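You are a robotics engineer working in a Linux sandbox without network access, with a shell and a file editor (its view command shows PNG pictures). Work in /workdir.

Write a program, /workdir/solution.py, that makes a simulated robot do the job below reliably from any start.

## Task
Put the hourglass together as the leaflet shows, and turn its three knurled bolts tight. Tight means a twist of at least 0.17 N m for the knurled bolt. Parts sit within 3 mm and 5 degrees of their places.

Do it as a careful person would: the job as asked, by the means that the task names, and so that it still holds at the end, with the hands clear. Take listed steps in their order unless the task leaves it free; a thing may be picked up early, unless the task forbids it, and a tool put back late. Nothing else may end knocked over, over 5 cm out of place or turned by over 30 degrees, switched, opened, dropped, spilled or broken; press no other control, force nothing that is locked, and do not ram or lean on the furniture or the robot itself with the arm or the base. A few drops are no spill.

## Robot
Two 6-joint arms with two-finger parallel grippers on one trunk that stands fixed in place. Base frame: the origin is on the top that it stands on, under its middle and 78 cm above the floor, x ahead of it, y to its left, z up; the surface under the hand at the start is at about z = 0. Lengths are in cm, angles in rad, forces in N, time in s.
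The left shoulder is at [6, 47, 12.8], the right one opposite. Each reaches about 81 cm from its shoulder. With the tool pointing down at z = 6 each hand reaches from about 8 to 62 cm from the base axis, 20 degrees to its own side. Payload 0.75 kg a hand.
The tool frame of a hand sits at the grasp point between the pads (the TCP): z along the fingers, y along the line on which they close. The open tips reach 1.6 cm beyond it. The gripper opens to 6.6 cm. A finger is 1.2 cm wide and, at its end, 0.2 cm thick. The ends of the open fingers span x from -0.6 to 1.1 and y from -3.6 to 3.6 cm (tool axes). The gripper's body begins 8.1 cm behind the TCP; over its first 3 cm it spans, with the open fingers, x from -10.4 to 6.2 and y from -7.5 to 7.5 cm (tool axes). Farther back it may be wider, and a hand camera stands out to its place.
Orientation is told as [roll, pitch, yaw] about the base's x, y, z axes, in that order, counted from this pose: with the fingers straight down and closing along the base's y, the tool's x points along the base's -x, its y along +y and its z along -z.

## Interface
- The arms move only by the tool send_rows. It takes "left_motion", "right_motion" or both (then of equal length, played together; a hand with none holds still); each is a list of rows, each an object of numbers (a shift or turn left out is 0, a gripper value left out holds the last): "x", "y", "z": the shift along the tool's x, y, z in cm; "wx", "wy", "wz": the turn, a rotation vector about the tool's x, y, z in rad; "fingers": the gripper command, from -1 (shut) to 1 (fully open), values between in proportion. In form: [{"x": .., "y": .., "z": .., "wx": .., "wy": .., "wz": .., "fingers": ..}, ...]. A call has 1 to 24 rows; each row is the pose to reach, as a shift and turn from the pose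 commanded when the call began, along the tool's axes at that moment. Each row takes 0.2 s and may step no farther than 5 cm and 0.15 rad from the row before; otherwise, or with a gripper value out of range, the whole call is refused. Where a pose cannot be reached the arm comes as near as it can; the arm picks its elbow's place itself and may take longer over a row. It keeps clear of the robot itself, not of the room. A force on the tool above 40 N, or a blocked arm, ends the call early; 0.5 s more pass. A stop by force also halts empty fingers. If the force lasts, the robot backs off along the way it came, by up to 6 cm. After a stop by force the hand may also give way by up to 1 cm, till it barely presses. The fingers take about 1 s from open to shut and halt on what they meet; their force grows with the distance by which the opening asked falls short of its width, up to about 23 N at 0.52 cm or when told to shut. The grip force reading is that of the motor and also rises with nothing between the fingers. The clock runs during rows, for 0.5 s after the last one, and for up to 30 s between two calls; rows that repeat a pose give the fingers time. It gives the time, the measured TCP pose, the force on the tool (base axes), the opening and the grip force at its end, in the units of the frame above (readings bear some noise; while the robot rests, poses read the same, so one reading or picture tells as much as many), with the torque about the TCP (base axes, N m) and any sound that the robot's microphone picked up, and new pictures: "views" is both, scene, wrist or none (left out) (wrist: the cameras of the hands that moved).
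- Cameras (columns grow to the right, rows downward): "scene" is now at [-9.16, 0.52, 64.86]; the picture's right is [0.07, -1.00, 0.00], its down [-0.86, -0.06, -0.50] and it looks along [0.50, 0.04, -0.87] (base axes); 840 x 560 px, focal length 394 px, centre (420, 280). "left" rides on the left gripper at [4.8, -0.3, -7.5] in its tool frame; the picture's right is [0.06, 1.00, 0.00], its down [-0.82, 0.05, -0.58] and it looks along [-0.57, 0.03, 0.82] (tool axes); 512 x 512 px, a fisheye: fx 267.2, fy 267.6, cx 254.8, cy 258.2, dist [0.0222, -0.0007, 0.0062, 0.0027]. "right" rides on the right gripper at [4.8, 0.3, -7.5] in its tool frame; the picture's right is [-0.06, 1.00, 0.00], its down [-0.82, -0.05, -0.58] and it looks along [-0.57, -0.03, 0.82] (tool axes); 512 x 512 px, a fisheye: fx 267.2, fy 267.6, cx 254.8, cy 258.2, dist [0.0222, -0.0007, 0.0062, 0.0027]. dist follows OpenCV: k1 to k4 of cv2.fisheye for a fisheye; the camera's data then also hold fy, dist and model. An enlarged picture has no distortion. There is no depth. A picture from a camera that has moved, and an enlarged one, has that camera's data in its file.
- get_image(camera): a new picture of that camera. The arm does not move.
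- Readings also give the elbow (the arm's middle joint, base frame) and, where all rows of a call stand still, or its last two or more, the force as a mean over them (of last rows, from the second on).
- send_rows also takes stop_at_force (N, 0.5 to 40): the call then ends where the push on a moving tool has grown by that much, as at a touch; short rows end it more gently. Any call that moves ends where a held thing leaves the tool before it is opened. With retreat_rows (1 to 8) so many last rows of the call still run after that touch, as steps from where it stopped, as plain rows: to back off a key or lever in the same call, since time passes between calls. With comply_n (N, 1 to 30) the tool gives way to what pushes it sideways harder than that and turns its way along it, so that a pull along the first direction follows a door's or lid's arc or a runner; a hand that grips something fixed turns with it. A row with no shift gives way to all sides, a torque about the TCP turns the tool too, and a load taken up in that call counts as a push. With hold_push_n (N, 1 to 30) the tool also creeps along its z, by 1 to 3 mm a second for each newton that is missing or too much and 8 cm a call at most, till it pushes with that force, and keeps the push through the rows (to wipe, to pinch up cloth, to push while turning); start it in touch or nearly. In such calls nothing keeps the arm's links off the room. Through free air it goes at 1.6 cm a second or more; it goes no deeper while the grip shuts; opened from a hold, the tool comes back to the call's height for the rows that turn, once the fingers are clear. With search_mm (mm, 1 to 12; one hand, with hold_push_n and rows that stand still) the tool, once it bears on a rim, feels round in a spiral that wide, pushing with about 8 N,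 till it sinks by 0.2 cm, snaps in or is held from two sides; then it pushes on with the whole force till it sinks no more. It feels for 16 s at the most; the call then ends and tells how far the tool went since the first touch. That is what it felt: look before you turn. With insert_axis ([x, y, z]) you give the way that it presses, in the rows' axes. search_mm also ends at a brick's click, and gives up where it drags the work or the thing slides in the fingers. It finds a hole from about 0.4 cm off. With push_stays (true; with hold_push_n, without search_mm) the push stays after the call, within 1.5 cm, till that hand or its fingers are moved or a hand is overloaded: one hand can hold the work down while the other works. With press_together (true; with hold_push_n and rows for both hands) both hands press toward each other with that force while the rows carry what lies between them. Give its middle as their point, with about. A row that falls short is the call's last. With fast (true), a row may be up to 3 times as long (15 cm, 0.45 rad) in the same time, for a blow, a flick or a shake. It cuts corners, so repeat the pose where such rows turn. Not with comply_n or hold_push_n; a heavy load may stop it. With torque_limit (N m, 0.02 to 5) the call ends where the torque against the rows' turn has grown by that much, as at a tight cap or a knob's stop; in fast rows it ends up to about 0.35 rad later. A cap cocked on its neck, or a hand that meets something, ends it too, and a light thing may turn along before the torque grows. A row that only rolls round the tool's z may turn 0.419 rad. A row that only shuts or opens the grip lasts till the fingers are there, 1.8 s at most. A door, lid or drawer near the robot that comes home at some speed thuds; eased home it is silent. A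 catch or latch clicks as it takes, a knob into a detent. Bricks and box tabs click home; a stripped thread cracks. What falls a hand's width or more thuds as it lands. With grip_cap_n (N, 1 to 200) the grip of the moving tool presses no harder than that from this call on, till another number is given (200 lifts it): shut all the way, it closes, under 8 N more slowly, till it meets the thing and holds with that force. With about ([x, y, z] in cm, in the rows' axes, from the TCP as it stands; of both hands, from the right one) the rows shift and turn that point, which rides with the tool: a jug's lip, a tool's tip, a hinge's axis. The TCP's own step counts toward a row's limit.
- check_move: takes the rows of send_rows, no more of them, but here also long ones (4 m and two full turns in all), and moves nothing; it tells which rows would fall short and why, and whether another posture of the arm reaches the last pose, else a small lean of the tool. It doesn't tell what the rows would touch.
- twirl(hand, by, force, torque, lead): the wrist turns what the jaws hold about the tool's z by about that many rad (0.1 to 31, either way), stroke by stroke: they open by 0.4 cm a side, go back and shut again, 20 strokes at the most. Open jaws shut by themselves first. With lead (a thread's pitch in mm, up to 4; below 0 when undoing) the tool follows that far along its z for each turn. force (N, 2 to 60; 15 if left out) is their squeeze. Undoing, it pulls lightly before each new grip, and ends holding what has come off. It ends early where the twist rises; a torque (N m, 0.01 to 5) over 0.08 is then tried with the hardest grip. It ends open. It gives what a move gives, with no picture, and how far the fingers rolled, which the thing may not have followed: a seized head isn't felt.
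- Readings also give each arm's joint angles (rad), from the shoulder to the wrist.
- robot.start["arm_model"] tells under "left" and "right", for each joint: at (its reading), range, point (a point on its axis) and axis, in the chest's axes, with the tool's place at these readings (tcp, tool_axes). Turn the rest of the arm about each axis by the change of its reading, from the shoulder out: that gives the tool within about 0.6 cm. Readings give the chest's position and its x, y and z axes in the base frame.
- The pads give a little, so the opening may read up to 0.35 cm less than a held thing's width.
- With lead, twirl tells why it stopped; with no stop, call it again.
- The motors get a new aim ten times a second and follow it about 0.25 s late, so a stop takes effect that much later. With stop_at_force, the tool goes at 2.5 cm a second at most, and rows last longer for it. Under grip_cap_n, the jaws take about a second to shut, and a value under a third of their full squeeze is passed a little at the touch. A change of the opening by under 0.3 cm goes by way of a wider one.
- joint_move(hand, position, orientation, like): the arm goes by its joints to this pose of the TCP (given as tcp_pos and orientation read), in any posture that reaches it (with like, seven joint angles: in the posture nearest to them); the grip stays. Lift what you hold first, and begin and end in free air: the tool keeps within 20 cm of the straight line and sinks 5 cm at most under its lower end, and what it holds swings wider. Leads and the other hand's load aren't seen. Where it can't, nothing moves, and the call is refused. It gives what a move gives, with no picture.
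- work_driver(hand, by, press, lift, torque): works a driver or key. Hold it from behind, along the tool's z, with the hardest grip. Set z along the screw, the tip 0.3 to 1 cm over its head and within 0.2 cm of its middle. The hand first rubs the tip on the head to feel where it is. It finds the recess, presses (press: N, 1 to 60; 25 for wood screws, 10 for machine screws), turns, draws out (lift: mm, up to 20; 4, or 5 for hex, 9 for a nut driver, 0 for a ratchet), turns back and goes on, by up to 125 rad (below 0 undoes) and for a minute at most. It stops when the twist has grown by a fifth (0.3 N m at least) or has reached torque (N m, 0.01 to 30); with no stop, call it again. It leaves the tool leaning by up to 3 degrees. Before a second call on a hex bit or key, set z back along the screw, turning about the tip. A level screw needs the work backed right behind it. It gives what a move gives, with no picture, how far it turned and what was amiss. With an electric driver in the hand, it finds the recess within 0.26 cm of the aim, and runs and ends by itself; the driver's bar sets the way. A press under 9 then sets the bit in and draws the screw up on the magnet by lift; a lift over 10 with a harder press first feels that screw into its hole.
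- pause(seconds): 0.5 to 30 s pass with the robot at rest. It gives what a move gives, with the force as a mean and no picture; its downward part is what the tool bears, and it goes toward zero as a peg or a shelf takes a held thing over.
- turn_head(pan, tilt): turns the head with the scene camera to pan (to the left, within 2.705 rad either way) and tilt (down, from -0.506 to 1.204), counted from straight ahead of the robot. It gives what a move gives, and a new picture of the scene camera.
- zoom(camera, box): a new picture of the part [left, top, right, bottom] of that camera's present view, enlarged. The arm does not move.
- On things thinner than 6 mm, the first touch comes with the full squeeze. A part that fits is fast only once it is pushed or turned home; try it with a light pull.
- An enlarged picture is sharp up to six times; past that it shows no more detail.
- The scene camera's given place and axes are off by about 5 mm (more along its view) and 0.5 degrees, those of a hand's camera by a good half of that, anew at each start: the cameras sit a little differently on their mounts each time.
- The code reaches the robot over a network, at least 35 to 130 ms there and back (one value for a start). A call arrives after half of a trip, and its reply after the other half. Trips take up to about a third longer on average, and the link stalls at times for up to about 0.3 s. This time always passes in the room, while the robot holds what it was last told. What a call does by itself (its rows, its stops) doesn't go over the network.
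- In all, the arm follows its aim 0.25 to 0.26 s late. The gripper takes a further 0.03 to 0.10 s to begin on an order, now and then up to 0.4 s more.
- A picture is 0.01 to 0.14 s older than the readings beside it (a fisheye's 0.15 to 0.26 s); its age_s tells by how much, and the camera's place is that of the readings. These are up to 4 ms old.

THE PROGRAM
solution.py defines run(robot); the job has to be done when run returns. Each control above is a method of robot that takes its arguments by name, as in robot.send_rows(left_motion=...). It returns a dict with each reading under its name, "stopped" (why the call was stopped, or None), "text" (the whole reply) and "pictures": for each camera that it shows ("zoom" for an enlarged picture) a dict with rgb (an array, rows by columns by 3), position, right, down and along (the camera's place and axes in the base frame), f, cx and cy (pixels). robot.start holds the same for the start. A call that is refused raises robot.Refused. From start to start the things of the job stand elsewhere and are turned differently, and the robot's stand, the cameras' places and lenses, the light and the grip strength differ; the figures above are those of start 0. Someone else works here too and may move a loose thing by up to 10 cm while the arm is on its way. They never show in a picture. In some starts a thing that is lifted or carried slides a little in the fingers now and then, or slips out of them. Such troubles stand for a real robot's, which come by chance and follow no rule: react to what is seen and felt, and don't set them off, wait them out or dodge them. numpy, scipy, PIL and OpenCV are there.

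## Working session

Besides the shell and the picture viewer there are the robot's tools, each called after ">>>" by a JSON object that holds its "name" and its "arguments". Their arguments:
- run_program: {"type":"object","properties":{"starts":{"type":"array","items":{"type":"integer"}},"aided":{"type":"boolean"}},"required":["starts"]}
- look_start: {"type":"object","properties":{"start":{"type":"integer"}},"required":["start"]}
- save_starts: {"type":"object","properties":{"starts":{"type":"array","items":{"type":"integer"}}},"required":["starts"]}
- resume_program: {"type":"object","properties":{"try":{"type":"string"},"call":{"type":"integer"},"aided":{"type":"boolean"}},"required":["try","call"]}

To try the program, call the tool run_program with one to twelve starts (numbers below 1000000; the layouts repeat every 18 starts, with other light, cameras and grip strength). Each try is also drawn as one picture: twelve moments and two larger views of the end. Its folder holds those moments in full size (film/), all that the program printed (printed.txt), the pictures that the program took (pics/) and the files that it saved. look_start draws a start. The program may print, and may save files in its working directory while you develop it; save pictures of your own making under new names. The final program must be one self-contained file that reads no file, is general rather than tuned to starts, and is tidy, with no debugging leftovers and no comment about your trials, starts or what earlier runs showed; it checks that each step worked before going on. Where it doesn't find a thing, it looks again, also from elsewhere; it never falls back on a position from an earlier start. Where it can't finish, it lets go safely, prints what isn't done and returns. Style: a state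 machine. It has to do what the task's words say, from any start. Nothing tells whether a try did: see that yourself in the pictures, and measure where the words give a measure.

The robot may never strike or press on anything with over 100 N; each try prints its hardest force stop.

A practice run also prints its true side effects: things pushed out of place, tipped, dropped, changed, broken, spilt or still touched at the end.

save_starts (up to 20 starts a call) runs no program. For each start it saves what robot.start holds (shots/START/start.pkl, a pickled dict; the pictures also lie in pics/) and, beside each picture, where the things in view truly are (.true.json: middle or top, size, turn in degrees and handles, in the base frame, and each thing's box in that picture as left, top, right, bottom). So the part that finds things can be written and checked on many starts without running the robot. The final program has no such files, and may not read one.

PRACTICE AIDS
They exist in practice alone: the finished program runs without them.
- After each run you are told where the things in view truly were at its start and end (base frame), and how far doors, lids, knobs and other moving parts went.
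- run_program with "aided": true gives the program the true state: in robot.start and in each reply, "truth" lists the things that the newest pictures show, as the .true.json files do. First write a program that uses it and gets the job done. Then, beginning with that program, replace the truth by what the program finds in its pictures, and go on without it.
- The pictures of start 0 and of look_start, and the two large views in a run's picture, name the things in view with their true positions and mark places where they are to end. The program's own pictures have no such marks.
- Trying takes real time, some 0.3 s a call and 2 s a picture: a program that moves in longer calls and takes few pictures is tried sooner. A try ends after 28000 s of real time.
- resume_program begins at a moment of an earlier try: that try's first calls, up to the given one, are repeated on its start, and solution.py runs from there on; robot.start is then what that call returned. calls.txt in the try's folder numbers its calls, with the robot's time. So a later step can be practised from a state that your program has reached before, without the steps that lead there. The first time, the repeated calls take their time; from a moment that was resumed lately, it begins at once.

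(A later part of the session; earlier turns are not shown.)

```bash
cd /workdir; cat src/e_arm.py src/d_belief.py
```

```text
# ---------------------------------------------------------------------------- the arms

TOOL_DOWN = np.diag([-1.0, 1.0, -1.0])
TOOL_AHEAD = np.array([[0, 0, 1.0], [0, 1, 0], [-1, 0, 0]])
UPPER_ARM, FOREARM, HAND_LENGTH = np.array([6.0, 0, 30.0]), 30.0, 20.0
JOINTS = [0, 1, 3, 4, 5, 6]
PLAY = np.array([1.2, 1.2, 1.5, 2.5, 2.5, 2.5]) * 1e-3


def tool_axes(azimuth, pitch):
    """The fingers point down, raised by pitch toward the azimuth, and close along a level line."""
    return rot_z(azimuth) @ rot_y(-pitch) @ TOOL_DOWN


class Linkage:
    """The kinematics of one arm: as its motors read it, and corrected by the belief."""

    def __init__(self, belief, side, start):
        self.belief, self.side, self.sign = belief, side, 1 if side == "right" else -1
        model = start["arm_model"][side]
        self.shoulder = np.round(np.add(model["point"][1], start["chest position"]), 1)
        self.low, self.high = np.array(model["range"])[JOINTS].T
        self.q = np.array(start[side + "_joint angles"])[JOINTS]
        self.read(start)
        belief.renew(side + " zero", [0.025, 0.01, 0.012, 0.05, 0.04, 0.04])
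        belief.renew(side + " flex", [0.005, 0.005, 0.02, 0.025])
        belief.renew(side + " play", PLAY)

    def read(self, reply):
        R = Rotation.from_euler("xyz", reply[self.side + "_orientation"]).as_matrix() @ TOOL_DOWN
        rough = np.array(reply[self.side + "_joint angles"])[JOINTS]
        q = self.solve(pose(reply[self.side + "_tcp_pos"], R), rough)
        self.q = q if q is not None and np.abs(q - rough).max() < 0.02 else rough
        self.gap = reply[self.side + "_finger_gap"]
        self.squeeze = reply[self.side + "_grasp_force"]
        self.force, self.torque = np.array(reply[self.side + "_ft_force"]), np.array(reply[self.side + "_ft_torque"])

    def links(self, q):
        """Elbow, wrist and tool pose for these joint angles."""
        A = rot_z(self.sign * q[0]) @ rot_y(q[1])
        B = A @ rot_y(q[2] - math.pi / 2)
        C = B @ rot_x(self.sign * q[3]) @ rot_y(q[4]) @ rot_x(self.sign * q[5])
        elbow = self.shoulder + A @ UPPER_ARM
        wrist = elbow + FOREARM * B[:, 0]
        return elbow, wrist, pose(wrist + HAND_LENGTH * C[:, 0], C @ TOOL_AHEAD)

    def forward(self, q):
        return self.links(q)[2]

    def solve(self, T, like=None):
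        """Joint angles for a tool pose, elbow up; the wrist is flipped only if like has it so."""
        w = T[:3, 3] - HAND_LENGTH * T[:3, 2] - self.shoulder
        azimuth, out, upper = math.atan2(w[1], w[0]), math.hypot(w[0], w[1]), norm(UPPER_ARM)
        c = (upper ** 2 + w @ w - FOREARM ** 2) / (2 * upper * norm(w))
        if abs(c) > 1:
            return None
        raised = math.atan2(w[2], out) + math.acos(c)
        slope = math.atan2(w[2] - upper * math.sin(raised), out - upper * math.cos(raised))
        shoulder = math.pi / 2 - raised - math.atan2(UPPER_ARM[0], UPPER_ARM[2])
        M = (rot_z(azimuth) @ rot_y(-slope)).T @ T[:3, :3] @ TOOL_AHEAD.T
        s = -1 if like is not None and like[4] < 0 else 1
        return np.array([self.sign * azimuth, shoulder, math.pi / 2 - shoulder - slope,
                         self.sign * math.atan2(s * M[1, 0], -s * M[2, 0]),
                         s * math.acos(np.clip(M[0, 0], -1, 1)),
                         self.sign * math.atan2(s * M[0, 1], s * M[0, 2])])

    def error(self, q, x=None):
        """How far the joints truly stand from these readings: zero offsets, sag and play."""
        elbow, wrist, T = self.links(q)
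        load = T[:3, 3] - 11 * T[:3, 2]
        across, along = rot_z(self.sign * q[0])[:, 1], (wrist - elbow) / FOREARM
        bend = rot_vec(along * self.sign * q[3]) @ across
        arms = [(across, load - self.shoulder), (across, load - elbow),
                (self.sign * along, load - wrist), (bend, load - wrist)]
        levers = np.array([a[1] * r[0] - a[0] * r[1] for a, r in arms]) / FOREARM
        error = self.belief.get(self.side + " zero", x) + self.belief.get(self.side + " play", x)
        error[1:5] += levers * self.belief.get(self.side + " flex", x)
        return error

    def at(self, x=None, q=None):
        """The tool's true pose, now or at the readings q."""
        q = self.q if q is None else q
        return self.forward(q + self.error(q, x))

    def blocks(self):
        return [self.side + name for name in (" zero", " flex", " play")]

    def joints_for(self, T):
        """The readings at which the tool truly stands at T, or None if that is beyond the arm."""
        q = self.solve(T)
        return None if q is None else q - self.error(q - self.error(q))

    def leeway(self, q):
        """The least angle that any joint has left before a stop or a stretched-out posture."""
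        if q is None:
            return -1.0
        return min((q - self.low).min(), (self.high - q).min(), q[4] - 0.15, q[2] - 0.3)


# The hand's shape in the tool's frame. A finger's sections give z, its x from and to, and its inner
# and outer y, counted from half the gap. Balls give x, y, z and radius.
TIP = np.array([0.37, 0, 1.5])
FINGER = np.array([(1.5, -0.15, 0.9, -0.1, 0.15), (0.4, -0.7, 1.1, 0, 0.5), (-0.9, -1.2, 1.4, 0.12, 1.1),
                   (-2.3, -1.7, 1.7, 0.27, 1.8), (-3.8, -2.25, 2.05, 0.42, 2.45), (-5.3, -2.8, 3.0, 0.58, 2.7),
                   (-7.2, -2.2, 2.4, 0.7, 2.7)])
FINGER_BALLS = np.array([(x, (inner + outer) / 2, z, r) for z, left, right, inner, outer in FINGER
                         for r in [(outer - inner) / 2] for x in np.linspace(left + r, right - r, 3)])
BODY_BALLS = np.array([(0, y, -9.2, 2.3) for y in (-5.6, -2.8, 0, 2.8, 5.6)] + [
    (5.1, 0, -8.4, 1.3), (0, 0, -12, 3.7), (-4.8, 0, -12, 2.4), (-8.4, 0, -11.8, 3.6), (0, 0, -17, 4), (0, 0, -21, 4.2)])


def finger_corners(gap, side, first, last, margin):
    return np.array([(x, side * (gap / 2 + y), z + margin) for z, left, right, inner, outer in FINGER[first:last]
                     for x in (left - margin, right + margin) for y in (inner - margin, outer + margin)])


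class Arm(Linkage):
    """An arm that is moved by rows, with the sag and the friction of its joints allowed for."""

    def __init__(self, link, belief, side, start):
        super().__init__(belief, side, start)
        self.link, self.load, self.camera, self.calibrated = link, None, None, False
        self.aim, self.trim, self.lead, self.adrift = self.q, np.zeros(6), np.zeros(6), True
        self.home = self.solve(pose((28, -36 * self.sign, 27), tool_axes(0.46 * self.sign, 0.2)))

    def update(self, reply):
        before = self.q
        self.read(reply)
        moved = np.abs(self.q - before).max()
        if moved > 3e-4:
            self.belief.renew(self.side + " play", PLAY, 0.9 * math.exp(-moved / 0.3))

    def balls(self, q=None, gap=None):
        """Balls that enclose the fingers, the hand and the forearm."""
        q = self.q if q is None else q
        elbow, wrist, T = self.links(q + self.error(q))
        finger = FINGER_BALLS + (0, (self.gap if gap is None else gap) / 2, 0, 0)
        hand = np.vstack([finger, finger * (1, -1, 1, 1), BODY_BALLS])
        forearm = np.c_[np.linspace(wrist, elbow, 7)[1:], np.full(6, 4.2)]
        return np.vstack([np.c_[apply(T, hand[:, :3]), hand[:, 3]], forearm])

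    def holds(self):
        return self.load is not None and abs(self.gap - self.load.kind.grip.width) < 0.7

    def aim_for(self, q):
        """The command that leaves the joints at q: ahead of them by their sag and their lead on friction."""
        reach = norm((self.links(q)[1] - self.shoulder)[:2]) / FOREARM
        sag = np.array([0, 4.4 - 18.4 * reach, -7.4, 1.5, -1.8, 0])
        drag = np.array([2.4, 5.2 + 9.5 * reach, 5.9, 1.4, 2.9, 1.9])
        return q + self.trim + 1e-3 * (sag + drag * self.lead)

    def jump(self, q):
        """Goes by the robot's own joint move, after which the commanded pose is known."""
        self.trim, self.lead = np.zeros((2, 6))
        aim = self.aim_for(q)
        T = self.forward(aim)
        angles = Rotation.from_matrix(T[:3, :3] @ TOOL_DOWN.T).as_euler("xyz")
        reply = self.link.call("joint_move", hand=self.side, position=T[:3, 3].tolist(),
                               orientation=angles.tolist(), like=np.insert(q, 2, 0).tolist())
        self.aim, self.adrift = aim, False
        self.check(reply)

    def check(self, reply):
        """A stop sets the commanded poses of both arms to the measured ones."""
        if reply["stopped"] or "out of reach" in reply["text"]:
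            for arm in self.link.arms if reply["stopped"] else [self]:
                arm.aim, arm.adrift = arm.q, True
            raise Trouble(f"the {self.side} arm stopped short: {reply['stopped'] or 'out of reach'}")
        if self.load is not None and not self.holds():
            raise Trouble(f"the {self.load.kind.name} has left the fingers")

    def send(self, aims, gap=None):
        """Commands these joint angles, one a row, and the fingers' gap."""
        steps = [self.aim]
        for aim in aims:
            step = untwist(inverse(self.forward(steps[-1])) @ self.forward(aim))
            count = max(1, math.ceil(max(norm(step[:3]) / 4.5, norm(step[3:]) / 0.135)))
            steps += list(np.linspace(steps[-1], aim, count + 1)[1:])
        fingers = {} if gap is None else {"fingers": float(np.clip(gap / 3.3 - 1, -1, 1))}
        for first in range(1, len(steps), 24):
            back, batch = inverse(self.forward(self.aim)), steps[first:first + 24]
            rows = [dict(zip(("x", "y", "z", "wx", "wy", "wz"), untwist(back @ self.forward(aim)).tolist()), **fingers)
                    for aim in batch]
            reply = self.link.call("send_rows", **{self.side + "_motion": rows})
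            self.aim = batch[-1]
            self.check(reply)

    def follow(self, path, gap=None, free=True):
        """Moves through these joint readings. In free air, what is missing at the end trims the next move.

        The shoulder's command ends well within its band of friction, so that the arm does not creep.
        """
        anchor, aims = self.q, []
        for q in path:
            moving = np.abs(q - anchor) > 7e-4
            self.lead, anchor = np.where(moving, np.sign(q - anchor), self.lead), np.where(moving, q, anchor)
            aims.append(self.aim_for(q))
        self.lead[1] *= 0.5
        self.send([(self.aim + aims[0]) / 2] + aims + [aims[-1]] * 2 + [self.aim_for(path[-1])], gap)
        if free:
            self.trim = self.trim + 0.4 * np.clip(path[-1] - self.q, -0.015, 0.015)
            if norm(apply(self.at(), TIP) - apply(self.at(q=path[-1]), TIP)) > 1.3 + self.adrift:
                self.adrift = True
                raise Trouble(f"the {self.side} arm did not get where it was sent")

    def swing(self, goal, gap=None):
        """Turns all joints evenly to the readings goal, high above the table."""
        if self.adrift:
            self.jump(self.q)
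        self.follow(list(np.linspace(self.q, goal, 2 + int(norm(goal - self.q) / 0.11))[1:]), gap, free=False)

    def inch(self, T, point):
        """A small step that takes a point of the tool, and its heading, toward T by shoulder and wrist alone.

        The robot ignores steps under a millimetre, so the shoulder's command swings within its friction.
        """
        now, used = self.at(), np.eye(6)[[1, 3, 4, 5]]

        def change(A):
            return np.r_[apply(A, point) - apply(now, point), 5 * vec_of(A[:3, :3] @ now[:3, :3].T)[2]]

        slopes = np.array([change(self.at(q=self.q + 1e-4 * joint)) * 1e4 for joint in used])
        step = np.linalg.solve(slopes @ slopes.T + np.eye(4), slopes @ (change(T) * (0.75, 0.75, 1, 0.75))) @ used
        way = np.sign(step) * (np.abs(step) > (0, 1.5e-3, 0, 6e-4, 6e-4, 1.5e-3))
        self.trim = self.trim + self.aim - self.aim_for(self.q)
        backlash = np.array([0, 0.7, 0, 0.7, 0.3, 0.7])
        self.lead = np.where((way != 0) & (way * self.lead < backlash), backlash * way, self.lead)
        aim = self.aim_for(self.q + np.abs(way) * np.clip(step, -0.03, 0.03))
        swung = aim - used[0] * math.copysign(0.006, self.lead[1])
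        self.send([(self.aim + swung) / 2, swung, aim, aim])

    def line(self, goal, vias=(), point=TIP, pace=2.5):
        """Readings that take a point of the tool straight to the readings goal; None if out of reach."""
        start, end = self.at(), self.at(q=goal)
        corners = np.array([apply(start, point), *vias, apply(end, point)])
        marks = np.r_[0, np.cumsum(np.linalg.norm(np.diff(corners, axis=0), axis=1) + 1e-6)]
        count = math.ceil(1.25 * max(marks[-1] / pace, norm(goal - self.q) * 20 / pace))
        speeds = np.minimum(np.minimum(np.arange(1, count + 1), np.arange(count, 0, -1)), 3)
        path, least = [], min(0.02, self.leeway(self.q) - 0.01, self.leeway(goal))
        for t in np.cumsum(speeds)[:-1] / speeds.sum():
            R = self.at(q=self.q + t * (goal - self.q))[:3, :3]
            q = self.joints_for(pose([np.interp(t * marks[-1], marks, c) for c in corners.T] - R @ point, R))
            if self.leeway(q) < least or np.abs(q - (path[-1] if path else self.q)).max() > 0.5:
                return None
            path.append(q)
        return path + [goal]

    def glide(self, T, point=TIP, pace=1.2, free=True):
        """Takes the tool to the true pose T, and this point of it in a straight line."""
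        goal = self.joints_for(T)
        path = self.line(goal, point=point, pace=pace) if self.leeway(goal) > 0.01 else None
        if path is None:
            raise Trouble(f"the {self.side} arm cannot reach")
        self.follow(path, free=free)

    def settle(self, T, point=TIP, within=0.1, pace=1.2):
        """Takes the tool to T and corrects until a point of it stands there; its height may be off by more."""
        for _ in range(6):
            off = norm((apply(self.at(), point) - apply(T, point)) * (1, 1, 0.5))
            if off > 0.45 or norm(vec_of(inverse(T) @ self.at())) > 0.03:
                self.glide(T, point, pace)
            elif off > within:
                self.inch(T, point)

    def bear_down(self):
        """Lets the arm's weight lean on its joints' friction, so that a screw can draw the hand down freely."""
        self.trim, self.lead = np.zeros(6), np.array([0, 0.6, 0.6, 0, 0, 0])
        self.send([self.aim_for(self.q)] * 2)

    def fingers(self, gap):
        self.send([self.aim] * 3, gap)

    def roll(self, angle):
        """Turns the tool about its own axis, clockwise as seen from behind."""
        count = 1 + int(abs(angle) / 0.41)
        rows = [{"wz": float(angle * min((k + 1) / count, 1))} for k in range(count + 2)]
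        reply = self.link.call("send_rows", **{self.side + "_motion": rows})
        self.aim = self.aim + np.eye(6)[5] * self.sign * angle
        self.lead[5] = np.sign(self.sign * angle)
        self.check(reply)

    def wring(self, angle, point):
        """Turns the tool a little about a line through this point, along its own axis."""
        aim = self.solve(self.forward(self.aim) @ pose(point, rot_z(angle)) @ pose(-point))
        self.send([aim] * 2)
# ---------------------------------------------------------------------------- the belief about the world

class Belief:
    """One joint Gaussian over the errors of the cameras, of the arms and of the parts' poses."""

    def __init__(self):
        self.slots, self.mean, self.cov = {}, np.zeros(0), np.zeros((0, 0))

    def renew(self, name, sigma, keep=0.0):
        """Forgets all but the share keep of what is known about a block, whose spread is sigma."""
        sigma = np.asarray(sigma, float)
        if name not in self.slots:
            self.slots[name] = np.arange(len(self.mean), len(self.mean) + len(sigma))
            self.mean, self.cov = np.pad(self.mean, (0, len(sigma))), np.pad(self.cov, (0, len(sigma)))
        i = self.slots[name]
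        self.mean[i] *= keep
        self.cov[i] *= keep
        self.cov[:, i] *= keep
        self.cov[i, i] += (1 - keep ** 2) * sigma ** 2

    def loosen(self, name, sigma):
        i = self.slots[name]
        self.cov[i, i] += np.asarray(sigma, float) ** 2

    def stir(self, motion):
        """Allows for an unknown amount of one motion, which several blocks make together."""
        way = np.zeros(len(self.mean))
        for name, share in motion.items():
            way[self.slots[name]] = share
        self.cov += np.outer(way, way)

    def get(self, name, x=None):
        return (self.mean if x is None else x)[self.slots[name]]

    def slopes(self, relation, blocks):
        """How a pose that depends on these blocks shifts and turns with the state."""
        back, slopes = inverse(relation(self.mean)), np.zeros((6, len(self.mean)))
        for i in np.concatenate([self.slots[name] for name in set(blocks)]):
            x = self.mean.copy()
            x[i] += 1e-5
            D = back @ relation(x)
            slopes[:, i] = np.array([*D[:3, 3], D[2, 1], D[0, 2], D[1, 0]]) * 1e5
        return slopes

    def absorb(self, relation, slopes, sight):
        """Takes in the pose that a sight has found for this relation."""
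        gain, x = self.cov @ slopes.T @ np.linalg.inv(sight.spread), self.mean
        found = sight.expected @ twist(sight.offset)
        for _ in range(3):
            x = self.mean + gain @ (untwist(inverse(relation(x)) @ found) + slopes @ (x - self.mean))
        cov = self.cov - gain @ (sight.spread - sight.settled) @ gain.T
        self.mean, self.cov = x, (cov + cov.T) / 2


class Part:
    """A rigid part that lies on the table, sits on another part or is held by an arm."""

    def __init__(self, belief, name, kind):
        self.belief, self.name, self.kind = belief, name, kind
        self.parent, self.anchor, self.offset = None, np.eye(4), np.eye(4)
        self.known, self.fallen, self.showing, self.freedom = False, False, 0.0, np.zeros(6)

    def put(self, T, sigma, freedom, parent=None, pivot=(0, 0, 0)):
        """Sets the pose in the world, how well it is known and how far a jolt may change it.

        Both are shifts and turns about the pivot, in the part's axes.
        """
        self.parent, self.known, self.freedom = parent, True, np.array(freedom)
        self.anchor, self.offset = T @ pose(pivot), pose(-np.asarray(pivot, float))
        if parent is not None:
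            self.anchor = inverse(parent.at()) @ self.anchor
        self.belief.renew(self.name, sigma)

    def at(self, x=None):
        T = self.anchor @ twist(self.belief.get(self.name, x)) @ self.offset
        return T if self.parent is None else self.parent.at(x) @ T

    def blocks(self):
        return [self.name] + (self.parent.blocks() if self.parent is not None else [])

    def middle(self):
        return apply(self.at(), self.kind.middle)

    def balls(self):
        return np.c_[apply(self.at(), self.kind.balls[:, :3]), self.kind.balls[:, 3]]

    def cylinders(self):
        """Rows of middle, axis, radius and half length."""
        T, hull = self.at(), self.kind.hull
        middles = apply(T, np.c_[hull[:, :2], hull[:, 3:].mean(1)])
        return np.c_[middles, np.tile(T[:3, 2], (len(hull), 1)), hull[:, 2], (hull[:, 4] - hull[:, 3]) / 2]


def table_tone(view):
    """The usual tone of the table between the arms."""
    grid = np.stack(np.meshgrid(np.arange(5, 50.0), np.arange(-20, 25.0), [0.0]), -1).reshape(-1, 1, 3)
    U = view.project(apply(inverse(view.given), grid))
    tones = tone(sample(view.smooth, U)[view.shows(U)])
    return np.median(tones[tones[:, 0] > np.percentile(tones[:, 0], 80) - 0.5], 0)


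class SceneCamera:
    def __init__(self, belief, picture):
        self.belief, self.name, self.whole = belief, "scene", View(picture)
        self.table_tone = table_tone(self.whole)
        belief.renew("scene", [0.5, 0.5, 0.8, 0.01, 0.01, 0.01])

    def at(self, x=None, q=None):
        return self.whole.given @ twist(self.belief.get("scene", x))

    def blocks(self):
        return ["scene"]


class HandCamera:
    def __init__(self, belief, arm, picture):
        self.belief, self.arm, self.whole, self.name = belief, arm, View(picture), arm.side
        self.table_tone = table_tone(self.whole)
        self.mount = inverse(arm.forward(arm.q)) @ self.whole.given
        belief.renew(arm.side + " camera", [0.3, 0.3, 0.45, 0.006, 0.006, 0.006])

    def at(self, x=None, q=None):
        return self.arm.at(x, q) @ self.mount @ twist(self.belief.get(self.name + " camera", x))

    def blocks(self):
        return self.arm.blocks() + [self.name + " camera"]
```

```bash
cd /workdir; cat src/h_job.py
```

```text
# ---------------------------------------------------------------------------- the job

# One step of the leaflet: the kind of part, the step whose part guides it (None: the base), its place
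# on that part, how deep it goes in, and how far off centre it may be when it does.
Step = namedtuple("Step", "name kind on place depth slack")
STEPS = ([Step("lower ring", RING, None, UP * 1.8, 0.7, 0.08), Step("sand glass", GLASS, None, UP * 2.4, 1.1, 0.08),
          Step("upper ring", RING, 1, UP * 10.1, 1.1, 0.08)]
         + [Step(f"pillar {k + 1}", PILLAR, None, seat + UP * 1.8, 0.7, 0.08) for k, seat in enumerate(SEATS)]
         + [Step("top plate", PLATE, None, UP * 14.2, 0.7, 0.08)]
         + [Step(f"bolt {k + 1}", BOLT, 3 + k, UP * 0, 13.1, 0.08) for k in range(3)])
HOVER = 2.0

# Where the hand cameras look from (turn, elevation, distance, roll), and for each new search the
# head's pan and how far from the base the hands look.
VIEWS = ((0, 0.95, 41, 0), (0.7, 0.8, 42, 0), (0, 1.15, 33, 0.9), (0, 1.15, 33, -0.9), (-0.7, 0.8, 42, 0),
         (0, 0.65, 46, 0))
SEARCHES = ((0.0, (0, 0, 0)), (0.35, (-4, 14, 0)), (-0.35, (8, -10, 0)), (0.0, (14, 10, 0)))

# The bolts: how far they screw down, how far they surely turn freely, the wrist's roll either way, and
# the twists that tell a seated head, that are enough, and that are ample (N m, beyond the wrist's friction).
THREAD, FREE_TURN, SWING = 0.5, 33.0, 2.4
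SEATED, ENOUGH, AMPLE = 0.085, 0.18, 0.26
MOST_SETBACKS, MOST_PECKS, MOST_STROKES = 7, 20, 24


class Job:
    """The state machine. Each state is a method that does its work and names the next state."""

    def __init__(self, robot):
        self.world, self.state = World(robot), "begin"
        self.fitted, self.turned, self.tight = [None] * len(STEPS), [0.0] * len(STEPS), {}
        self.shots, self.twists, self.drags, self.strokes = [], [], [], 0
        self.index = self.setbacks = self.searches = self.pecks = 0
        self.arm = self.part = self.grasp = self.pitch = None

    def run(self):
        while self.state:
            try:
                self.state = getattr(self, self.state)()
            except (Trouble, np.linalg.LinAlgError) as trouble:
                print(f"setback at the {self.step.name}: {trouble}")
                self.setbacks += 1
                self.state = ("recover" if self.setbacks < MOST_SETBACKS else
                              "give_up" if self.setbacks < MOST_SETBACKS + 3 else "report")

    # ------------------------------------------------------------------------ the step at hand

    @property
    def step(self):
        return STEPS[self.index]

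    def support(self):
        return self.world.base if self.step.on is None else self.fitted[self.step.on]

    def goal(self):
        return self.support().at() @ pose(self.step.place)

    def rises(self):
        return 0, self.step.depth / 2, self.step.depth + HOVER

    def miss(self):
        """The part's offset from its place, in the axes of that place."""
        return inverse(self.goal()) @ self.part.at()

    def in_place(self):
        miss, kind = self.miss(), self.part.kind
        askew = 0 if kind.turned else abs(wrap(heading(miss), THIRD))
        return (norm(apply(miss, kind.middle)[:2]) < 0.6 and max(lean(miss), askew) < 0.1
                and -0.3 - THREAD * (kind is BOLT) < miss[2, 3] < 0.3)

    def upright(self):
        """The part's turn about its axis, with the lean taken out and its holes over the pillars."""
        R = self.miss()[:3, :3]
        R = turn_onto(R[:, 2], UP) @ R
        return R if self.part.kind.turned else rot_z(-wrap(heading(R), THIRD)) @ R

    def tool_for(self, height):
        """The tool pose that holds the part upright, so high over its place."""
        return self.goal() @ pose(UP * height, self.upright()) @ inverse(self.part.at()) @ self.arm.at()

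    def foot(self):
        """The held part's lower end, in the tool's frame."""
        return (inverse(self.arm.at()) @ self.part.at())[:3, 3]

    def height(self):
        """How high the part stands over the mouth of its place."""
        return self.miss()[2, 3] - self.step.depth

    def off_centre(self):
        """How far the part is from the middle of its place, as a share of the step's slack."""
        miss = self.miss()
        askew = 0 if self.part.kind.turned else wrap(heading(miss), THIRD) * SEAT_RADIUS / 2
        return math.hypot(norm(miss[:2, 3]), askew) / self.step.slack

    def frame(self):
        """The pillars and the plate, as far as they are in place."""
        return [p for p in self.fitted if p is not None and p.kind in (PILLAR, PLATE)]

    def watch(self, close=False, push=0.0):
        """Both hands look at the part and at what stands round its place; close up, at a bolt's tip alone.

        push is how far the hand may have moved the top of the work. Tells whether both were seen.
        """
        world, part = self.world, self.part
        if self.arm.load is part:
            world.belief.loosen(part.name, [0.02, 0.02, 0.02, 0.004, 0.004, 0.003])
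        high = part.kind in (PLATE, BOLT)
        marks = [world.base] + (self.frame() if high else [self.support()] * (self.step.on is not None))
        world.belief.loosen(world.base.name, np.multiply(SLIDING, push))
        world.sway(marks[1:] if part.kind is BOLT else [], 0.02 + push)
        for mark in marks[1:]:
            lean_by = 0.002 + push / 12 * (part.kind is not BOLT)
            world.belief.loosen(mark.name, [0, 0, 0, lean_by, lean_by, 0] if mark.kind is not PLATE else np.zeros(6))
        balls = np.vstack([p.balls() for p in marks + [part]])
        mouth = apply(self.goal(), UP * self.step.depth)
        balls = balls[balls[:, 2] > mouth[2] - 6] if high else balls[balls[:, 2] < mouth[2] + 5]
        if close and part.kind is BOLT:
            marks, balls = [marks[-1], self.support()], np.array([[*mouth, 2]])
        seen = np.array([world.look(arm.camera, marks + [part], balls) for arm in (self.arm, world.other(self.arm))], bool)
        return seen[:, -1].any() and seen[:, :-1].any()

    def watch_surely(self, **options):
        if not (self.watch(**options) or self.watch(push=0.3)):
            raise Trouble(f"the {self.part.kind.name} or its place is not to be seen")

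    def glance(self):
        """Checks in the scene camera that the loose parts still stand where they stood."""
        shot = self.world.shoot(self.world.scene)
        for part in self.world.parts:
            if part.known and part.parent is None and part.showing > 0.6:
                if self.world.showing(shot, part, 1.0) < 0.15:
                    raise Trouble(f"a {part.kind.name} has been moved")

    # ------------------------------------------------------------------------ finding the parts

    def begin(self):
        for arm in self.world.arms:
            arm.jump(arm.home)
        return "find_base"

    def find_base(self):
        world, base = self.world, self.world.base
        world.turn_head(SEARCHES[self.searches % len(SEARCHES)][0], 1.05)
        self.shots = [world.shoot(world.scene)]
        if not (base.known and world.study(world.shoot(world.scene, base.balls()), base)):
            self.searches += not world.find_base(self.shots[0])
            if not base.known:
                raise Trouble("the base is not to be seen")
        world.map_clutter(self.shots[0].view)
        return "tour"

    def tour(self):
        """Each free hand looks from several sides; the base tells how its arm and camera truly stand."""
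        world, shots = self.world, []
        centre = world.base.middle() + SEARCHES[self.searches % len(SEARCHES)][1]
        for arm in (arm for arm in world.arms if arm.load is None):
            seen = []
            for view in VIEWS:
                q = facing(arm, centre, *view)
                if arm.leeway(q) > 0.06 and Room(world, arm).gap(q) > 4:
                    arm.swing(q, 6.6)
                    shot = world.shoot(arm.camera)
                    seen += [shot] * (world.study(shot, world.base) is not False)
            arm.swing(arm.home)
            arm.calibrated |= len(seen) > 1
            if not arm.calibrated:
                raise Trouble(f"the {arm.side} camera does not find the base")
            shots.append(seen)
        self.shots += [shot for pair in itertools.zip_longest(*shots) for shot in pair if shot]
        return "survey"

    def survey(self):
        """Checks the parts that are known against the new pictures and searches for the others."""
        world = self.world
        for part in world.parts[1:]:
            if part.known and part.parent not in world.arms:
                shown, missed = world.confirm(part, self.shots)
                part.known = shown > 0 or missed < 3 if part in self.fitted else shown >= max(missed, 2)
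        self.fitted = [part if part is not None and part.known else None for part in self.fitted]
        for kind, parts in itertools.groupby(world.parts[1:], lambda p: p.kind):
            world.locate([part for part in parts if not part.known], self.shots)
        for part in world.parts:
            part.showing = world.showing(self.shots[0], part, 0.0) if part.known else 0.0
        world.map_clutter(self.shots[0].view)
        self.shots = []
        return "choose"

    # ------------------------------------------------------------------------ fitting a part

    def choose(self):
        world = self.world
        if None not in self.fitted:
            return "choose_bolt"
        if self.arm is not None and self.arm.load is not None:
            return "carry" if self.setbacks < 4 else "set_down"
        self.index = self.fitted.index(None)
        loose = [p for p in world.parts if p.kind is self.step.kind and p.known and p not in self.fitted]
        for self.part in loose:
            if self.in_place():
                return "accept"
        if not loose:
            self.searches += 1
            raise Trouble(f"no {self.step.kind.name} is to be seen")
        self.glance()
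        self.part, self.arm, self.grasp = plan_grasp(world, loose, self.goal(), self.rises(), self.setbacks)
        return "approach"

    def approach(self):
        world, arm, part = self.world, self.arm, self.part
        hover = hover_over(part, self.grasp)
        go_home(world, world.other(arm))
        travel(world, arm, arm.joints_for(shifted(part.at() @ self.grasp, UP * hover)), part.kind.grip.opening)
        for rise, within in ((hover - 1.8, 0.25), (0, 0.2), (0, 0.12)):
            if not world.look(arm.camera, [part])[0]:
                raise Trouble(f"the {part.kind.name} is not where it was")
            arm.settle(shifted(part.at() @ self.grasp, UP * rise), within=within)
        return "grip"

    def grip(self):
        world, arm, part, grip = self.world, self.arm, self.part, self.part.kind.grip
        arm.fingers(0.0)
        if abs(arm.gap - grip.width) > 0.6:
            raise Trouble(f"the fingers did not close on the {part.kind.name}")
        part.put(part.at(), [0.12, 0.12, 0.1, 0.03, 0.03, 0.01 if part.kind.turned else 0.04], LOOSE, arm, grip.point)
        arm.load = part
        arm.glide(shifted(arm.at(), UP * (grip.rise + 0.3)), self.foot(), pace=0.8)
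        return "carry"

    def carry(self):
        world, arm, part = self.world, self.arm, self.part
        if not world.look(arm.camera, [part])[0]:
            world.belief.loosen(part.name, [0.5, 0.5, 0.8, 0.2, 0.2, 0.1])
            if not world.look(arm.camera, [part])[0]:
                raise Trouble(f"the {part.kind.name} is not to be seen in the hand")
        self.glance()
        cost, T = best_spin(Room(world, arm), part.kind, self.goal(), inverse(part.at()) @ arm.at(), self.rises(),
                            -0.3, self.setbacks)
        if cost == math.inf:
            raise Trouble(f"no way to hold the {part.kind.name} at its place")
        travel(world, arm, arm.joints_for(shifted(T, UP * self.rises()[-1])))
        post_watcher(world, arm, self.goal()[:3, 3] + np.outer(self.step.depth + np.array([0.2, 1.5]), UP))
        self.watch_surely()
        return "align"

    def align(self):
        """Stands the part upright, a little above its place."""
        for _ in range(3):
            self.arm.settle(self.tool_for(self.step.depth + 1.1), self.foot(), 0.2, pace=0.7)
            self.watch_surely()
            if lean(self.miss()) < 0.045 and self.off_centre() < 5:
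                break
        self.pecks = 0
        return "centre"

    def centre(self):
        """Inches down to just above the mouth, until the part is seen to be over its middle."""
        seen = False
        for _ in range(14):
            if not (self.off_centre() < 1 and 0 < self.height() < 0.35):
                self.arm.inch(self.tool_for(self.step.depth + max(self.height() - 0.4, 0.2)), self.foot())
                seen = False
            elif seen:
                break
            else:
                self.watch_surely(close=True)
                seen = True
        return "enter"

    def enter(self):
        """Lowers the part by small steps, so that it barely presses if it meets the rim."""
        stalls = 0
        for _ in range(8):
            before = self.height()
            if before > 0.05 and self.off_centre() > 2:
                self.arm.inch(self.tool_for(self.step.depth + before), self.foot())
                continue
            self.arm.inch(self.tool_for(self.step.depth + before - 0.25), self.foot())
            stalls += 0.1 > self.height() > before - 0.05
            if self.height() < -0.35 or stalls == 2:
                break
        self.watch_surely(close=True, push=0.05)
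        return "insert" if self.height() < -0.27 else "peck"

    def peck(self):
        """Lifts the part off the rim for another try."""
        self.pecks += 1
        if self.pecks > MOST_PECKS:
            raise Trouble(f"the {self.part.kind.name} does not go in")
        if self.height() < -0.8 or lean(self.miss()) > 0.05:
            self.arm.glide(self.tool_for(self.step.depth + 0.9), self.foot(), pace=0.6)
        for _ in range(5):
            if self.height() < 0.1:
                self.arm.inch(shifted(self.arm.at(), 0.3 * UP), self.foot())
        self.watch_surely(close=True, push=0.05)
        return "centre"

    def insert(self):
        arm, depth = self.arm, self.step.depth
        for height in np.linspace(depth - 1.5, 0, 5) if depth > 3 else (0,):
            arm.glide(self.tool_for(height), self.foot(), pace=0.5, free=height > 0)
            for _ in range(3):
                if self.miss()[2, 3] > height + (0.4 if height else 0.05):
                    arm.inch(shifted(arm.at(), -0.2 * UP), self.foot())
            if self.miss()[2, 3] > height + 0.6:
                break
        self.watch(push=0.2 if depth > 3 else 0.05)
        return "release" if self.miss()[2, 3] < (0.6 if depth > 3 else 0.28) else "peck"

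    def release(self):
        world, arm, part = self.world, self.arm, self.part
        T, arm.load = part.at(), None
        arm.fingers(part.kind.grip.width + 1.2)
        part.put(self.goal() @ pose(R=self.upright()), [0.06, 0.06, 0.15, 0.02, 0.02, 0.01], LOOSE, self.support())
        withdraw(world, arm, hover_over(part, inverse(T) @ arm.at()))
        self.watch_surely(push=0.2 if part.kind is BOLT else 0.05)
        if not self.in_place():
            raise Trouble(f"the {part.kind.name} does not sit in its place")
        return "accept"

    def accept(self):
        """From now on the part is held by its place."""
        kind = self.part.kind
        tilt = 0.004 if kind is PILLAR else 0.002
        freedom = (0.15, 0.15, 0, 0, 0, 0.03) if kind is PLATE else (0, 0, 0.2 * (kind is BOLT), 0.015, 0.015, 0)
        self.part.put(self.goal() @ pose(R=self.upright()), [0.03, 0.03, 0.04, tilt, tilt, 0.01], freedom, self.support())
        self.fitted[self.index], self.setbacks, self.searches = self.part, 0, 0
        return "choose"

    # ------------------------------------------------------------------------ tightening the bolts

    def choose_bolt(self):
        loose = [i for i, step in enumerate(STEPS) if step.kind is BOLT and i not in self.tight]
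        if not loose:
            return "inspect"
        self.index, self.part, self.strokes = loose[0], self.fitted[loose[0]], 0
        self.arm, self.pitch = plan_turning(self.world, self.part)
        return "reach_head"

    def reach_head(self):
        world, arm = self.world, self.arm
        go_home(world, world.other(arm))
        travel(world, arm, arm.joints_for(over_head(arm, self.part, *HEAD_HOVER)), BOLT.grip.opening)
        for rise, pitch in (HEAD_HOVER, (0, self.pitch)):
            self.watch_head()
            arm.settle(over_head(arm, self.part, rise, pitch), UP, 0.25)
        self.twists, self.drags = [], []
        return "spin"

    def watch_head(self):
        """Finds the bolt's head and the work under it, which may have slid on the table."""
        world, frame = self.world, self.frame()
        world.sway(frame, 0.05)
        for slid in (0.25, 1.5, 4):
            world.belief.loosen(world.base.name, np.multiply(SLIDING, slid))
            if any(world.look(self.arm.camera, [frame[-1], world.base, self.part, *frame[:-1]])[:3:2]):
                return
        raise Trouble("the bolt's head is not to be seen")

    def centre_on_head(self, point):
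        """Brings this point of the tool onto the bolt's axis."""
        arm = self.arm
        for _ in range(3):
            self.watch_head()
            T = pose(apply(self.part.at(), HEAD_GRIP), arm.at()[:3, :3]) @ pose(-point)
            if (np.abs((inverse(T) @ arm.at())[:3, 3]) < (0.12, 0.15, 0.25)).all():
                return
            arm.settle(T, UP, 0.1)

    def take_head(self, roll, point):
        """Rolls the wrist back and grips the head anew. Gives the twist that the wrist's friction takes."""
        arm, self.strokes = self.arm, self.strokes + 1
        if self.strokes > MOST_STROKES:
            raise Trouble("the bolt does not get tight")
        arm.roll(-roll - arm.sign * arm.aim[5])
        self.drags.append(abs(arm.torque[2]))
        self.centre_on_head(point)
        arm.fingers(0.0)
        if abs(arm.gap - BOLT.grip.width) > 0.3:
            raise Trouble("the fingers did not close on the bolt's head")
        arm.bear_down()
        return np.median(self.drags)

    def leave_head(self, turned_along):
        """Opens the fingers. The bolt has sunk, and the base may have turned with it by about this angle."""
        self.arm.fingers(BOLT.grip.width + 1.2)
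        base, belief = self.world.base, self.world.belief
        seat = apply(inverse(base.at()), self.part.middle())
        belief.loosen(self.part.name, [0, 0, 0.07, 0, 0, 0])
        belief.stir({base.name: turned_along * np.r_[np.cross(seat, UP), UP]})

    def spin(self):
        """One long stroke while the bolt runs free; it goes by smaller steps toward the seat."""
        arm, friction = self.arm, self.take_head(SWING, np.array([0.12, 0, 0]))
        left, twists = 2 * SWING, [0.0, 0.0]
        while left > 0.01 and min(twists[-2:]) < SEATED and twists[-1] < 1.6 * SEATED:
            angle = min(left, SWING if self.turned[self.index] + SWING < FREE_TURN else 0.3)
            arm.roll(angle)
            twists.append(arm.torque[2] - friction)
            left, self.turned[self.index] = left - angle, self.turned[self.index] + angle
        seated = twists[-1] > SEATED
        self.leave_head(0.08 * seated)
        self.twists = []
        return "tighten" if seated else "spin"

    def tighten(self):
        """One short stroke by small steps, with the head in the middle of the pads, until they slip on it."""
        point = TIP * (0.85, 0, 0)
        arm, friction, twists = self.arm, self.take_head(0.5, point), []
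        while len(twists) < 6 and max(twists, default=0) < AMPLE:
            arm.wring(0.125, point)
            twists.append(arm.torque[2] - friction)
        self.leave_head(0.12)
        self.twists.append(max(twists))
        return "spin" if max(twists) < SEATED else "judge"

    def judge(self):
        """A bolt is tight when it has held against two strokes with enough twist and its head is down."""
        arm, twists = self.arm, self.twists
        self.watch_head()
        held = len(twists) > 1 and min(twists[-2:]) > 0.75 * ENOUGH and max(twists[-3:]) > ENOUGH
        if not (held or twists[-1] > AMPLE) or self.miss()[2, 3] > -THREAD / 2:
            return "tighten"
        self.tight[self.index], self.setbacks = max(twists[-3:]), 0
        arm.roll(-arm.sign * arm.aim[5])
        withdraw(self.world, arm, 4)
        return "choose_bolt"

    # ------------------------------------------------------------------------ setbacks and the end

    def recover(self):
        """Takes stock of the hands and clears the view, to look everything over anew."""
        for arm in self.world.arms:
            if not arm.holds():
                if arm.load is not None:
                    self.lose(arm)
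                if arm.gap < 6:
                    arm.fingers(self.part.kind.grip.opening)
        for arm in sorted(self.world.arms, key=lambda arm: arm is not self.arm):
            go_home(self.world, arm)
        return "find_base"

    def lose(self, arm):
        """A part has left the fingers. If it was over its place, it is looked for there first."""
        part, arm.load = arm.load, None
        near = norm(self.miss()[:2, 3]) < 2.5
        part.put(self.goal() @ pose(R=self.upright()), [0.3, 0.3, 0.3, 0.08, 0.08, 0.05], LOOSE, pivot=part.kind.middle)
        part.known, part.fallen = near, True

    def set_down(self):
        """Lays the held part on a free spot of the table."""
        world, arm, part = self.world, self.arm, self.part
        T = plan_rest(world, arm)
        travel(world, arm, arm.joints_for(shifted(T, 3 * UP)))
        arm.glide(T, pace=0.6, free=False)
        part.put(part.at(), LOOSE, LOOSE, pivot=part.kind.middle)
        arm.load, part.fallen, part.showing = None, True, 0.0
        arm.fingers(part.kind.grip.opening)
        return "recover" if self.setbacks < MOST_SETBACKS else "give_up"

    def give_up(self):
        for arm in self.world.arms:
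            if arm.holds():
                return "set_down"
            arm.load = None
            arm.fingers(max(arm.gap, 4.8))
            go_home(self.world, arm)
        return "report"

    def inspect(self):
        """With the hands clear, a last look at the whole work."""
        world = self.world
        for arm in sorted(world.arms, key=lambda arm: arm is not self.arm):
            go_home(world, arm)
        world.belief.loosen(world.base.name, np.multiply(SLIDING, 0.3))
        shots = [world.shoot(world.scene, np.vstack([part.balls() for part in world.parts]))]
        for arm in world.arms:
            post_watcher(world, world.other(arm), world.base.middle() + np.outer([7, 12], UP))
            shots.append(world.shoot(arm.camera))
            go_home(world, arm)
        for shot in shots:
            world.study(shot, world.base)
        for self.index, self.part in enumerate(self.fitted):
            shown, missed = world.confirm(self.part, shots)
            if (shown == 0 and missed > 1) or not self.in_place():
                print(f"the last look does not show the {self.step.name} in its place")
        return "report"

    def report(self):
        undone = [f"the {step.name} is not in place" for step, part in zip(STEPS, self.fitted) if part is None]
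        undone += [f"{step.name} is not tight" for i, step in enumerate(STEPS) if step.kind is BOLT and i not in self.tight]
        twists = ", ".join(f"{twist:.2f}" for twist in self.tight.values())
        print("not done: " + "; ".join(undone) if undone else f"done; the bolts took {twists} N m")
        return None


def run(robot):
    Job(robot).run()
```

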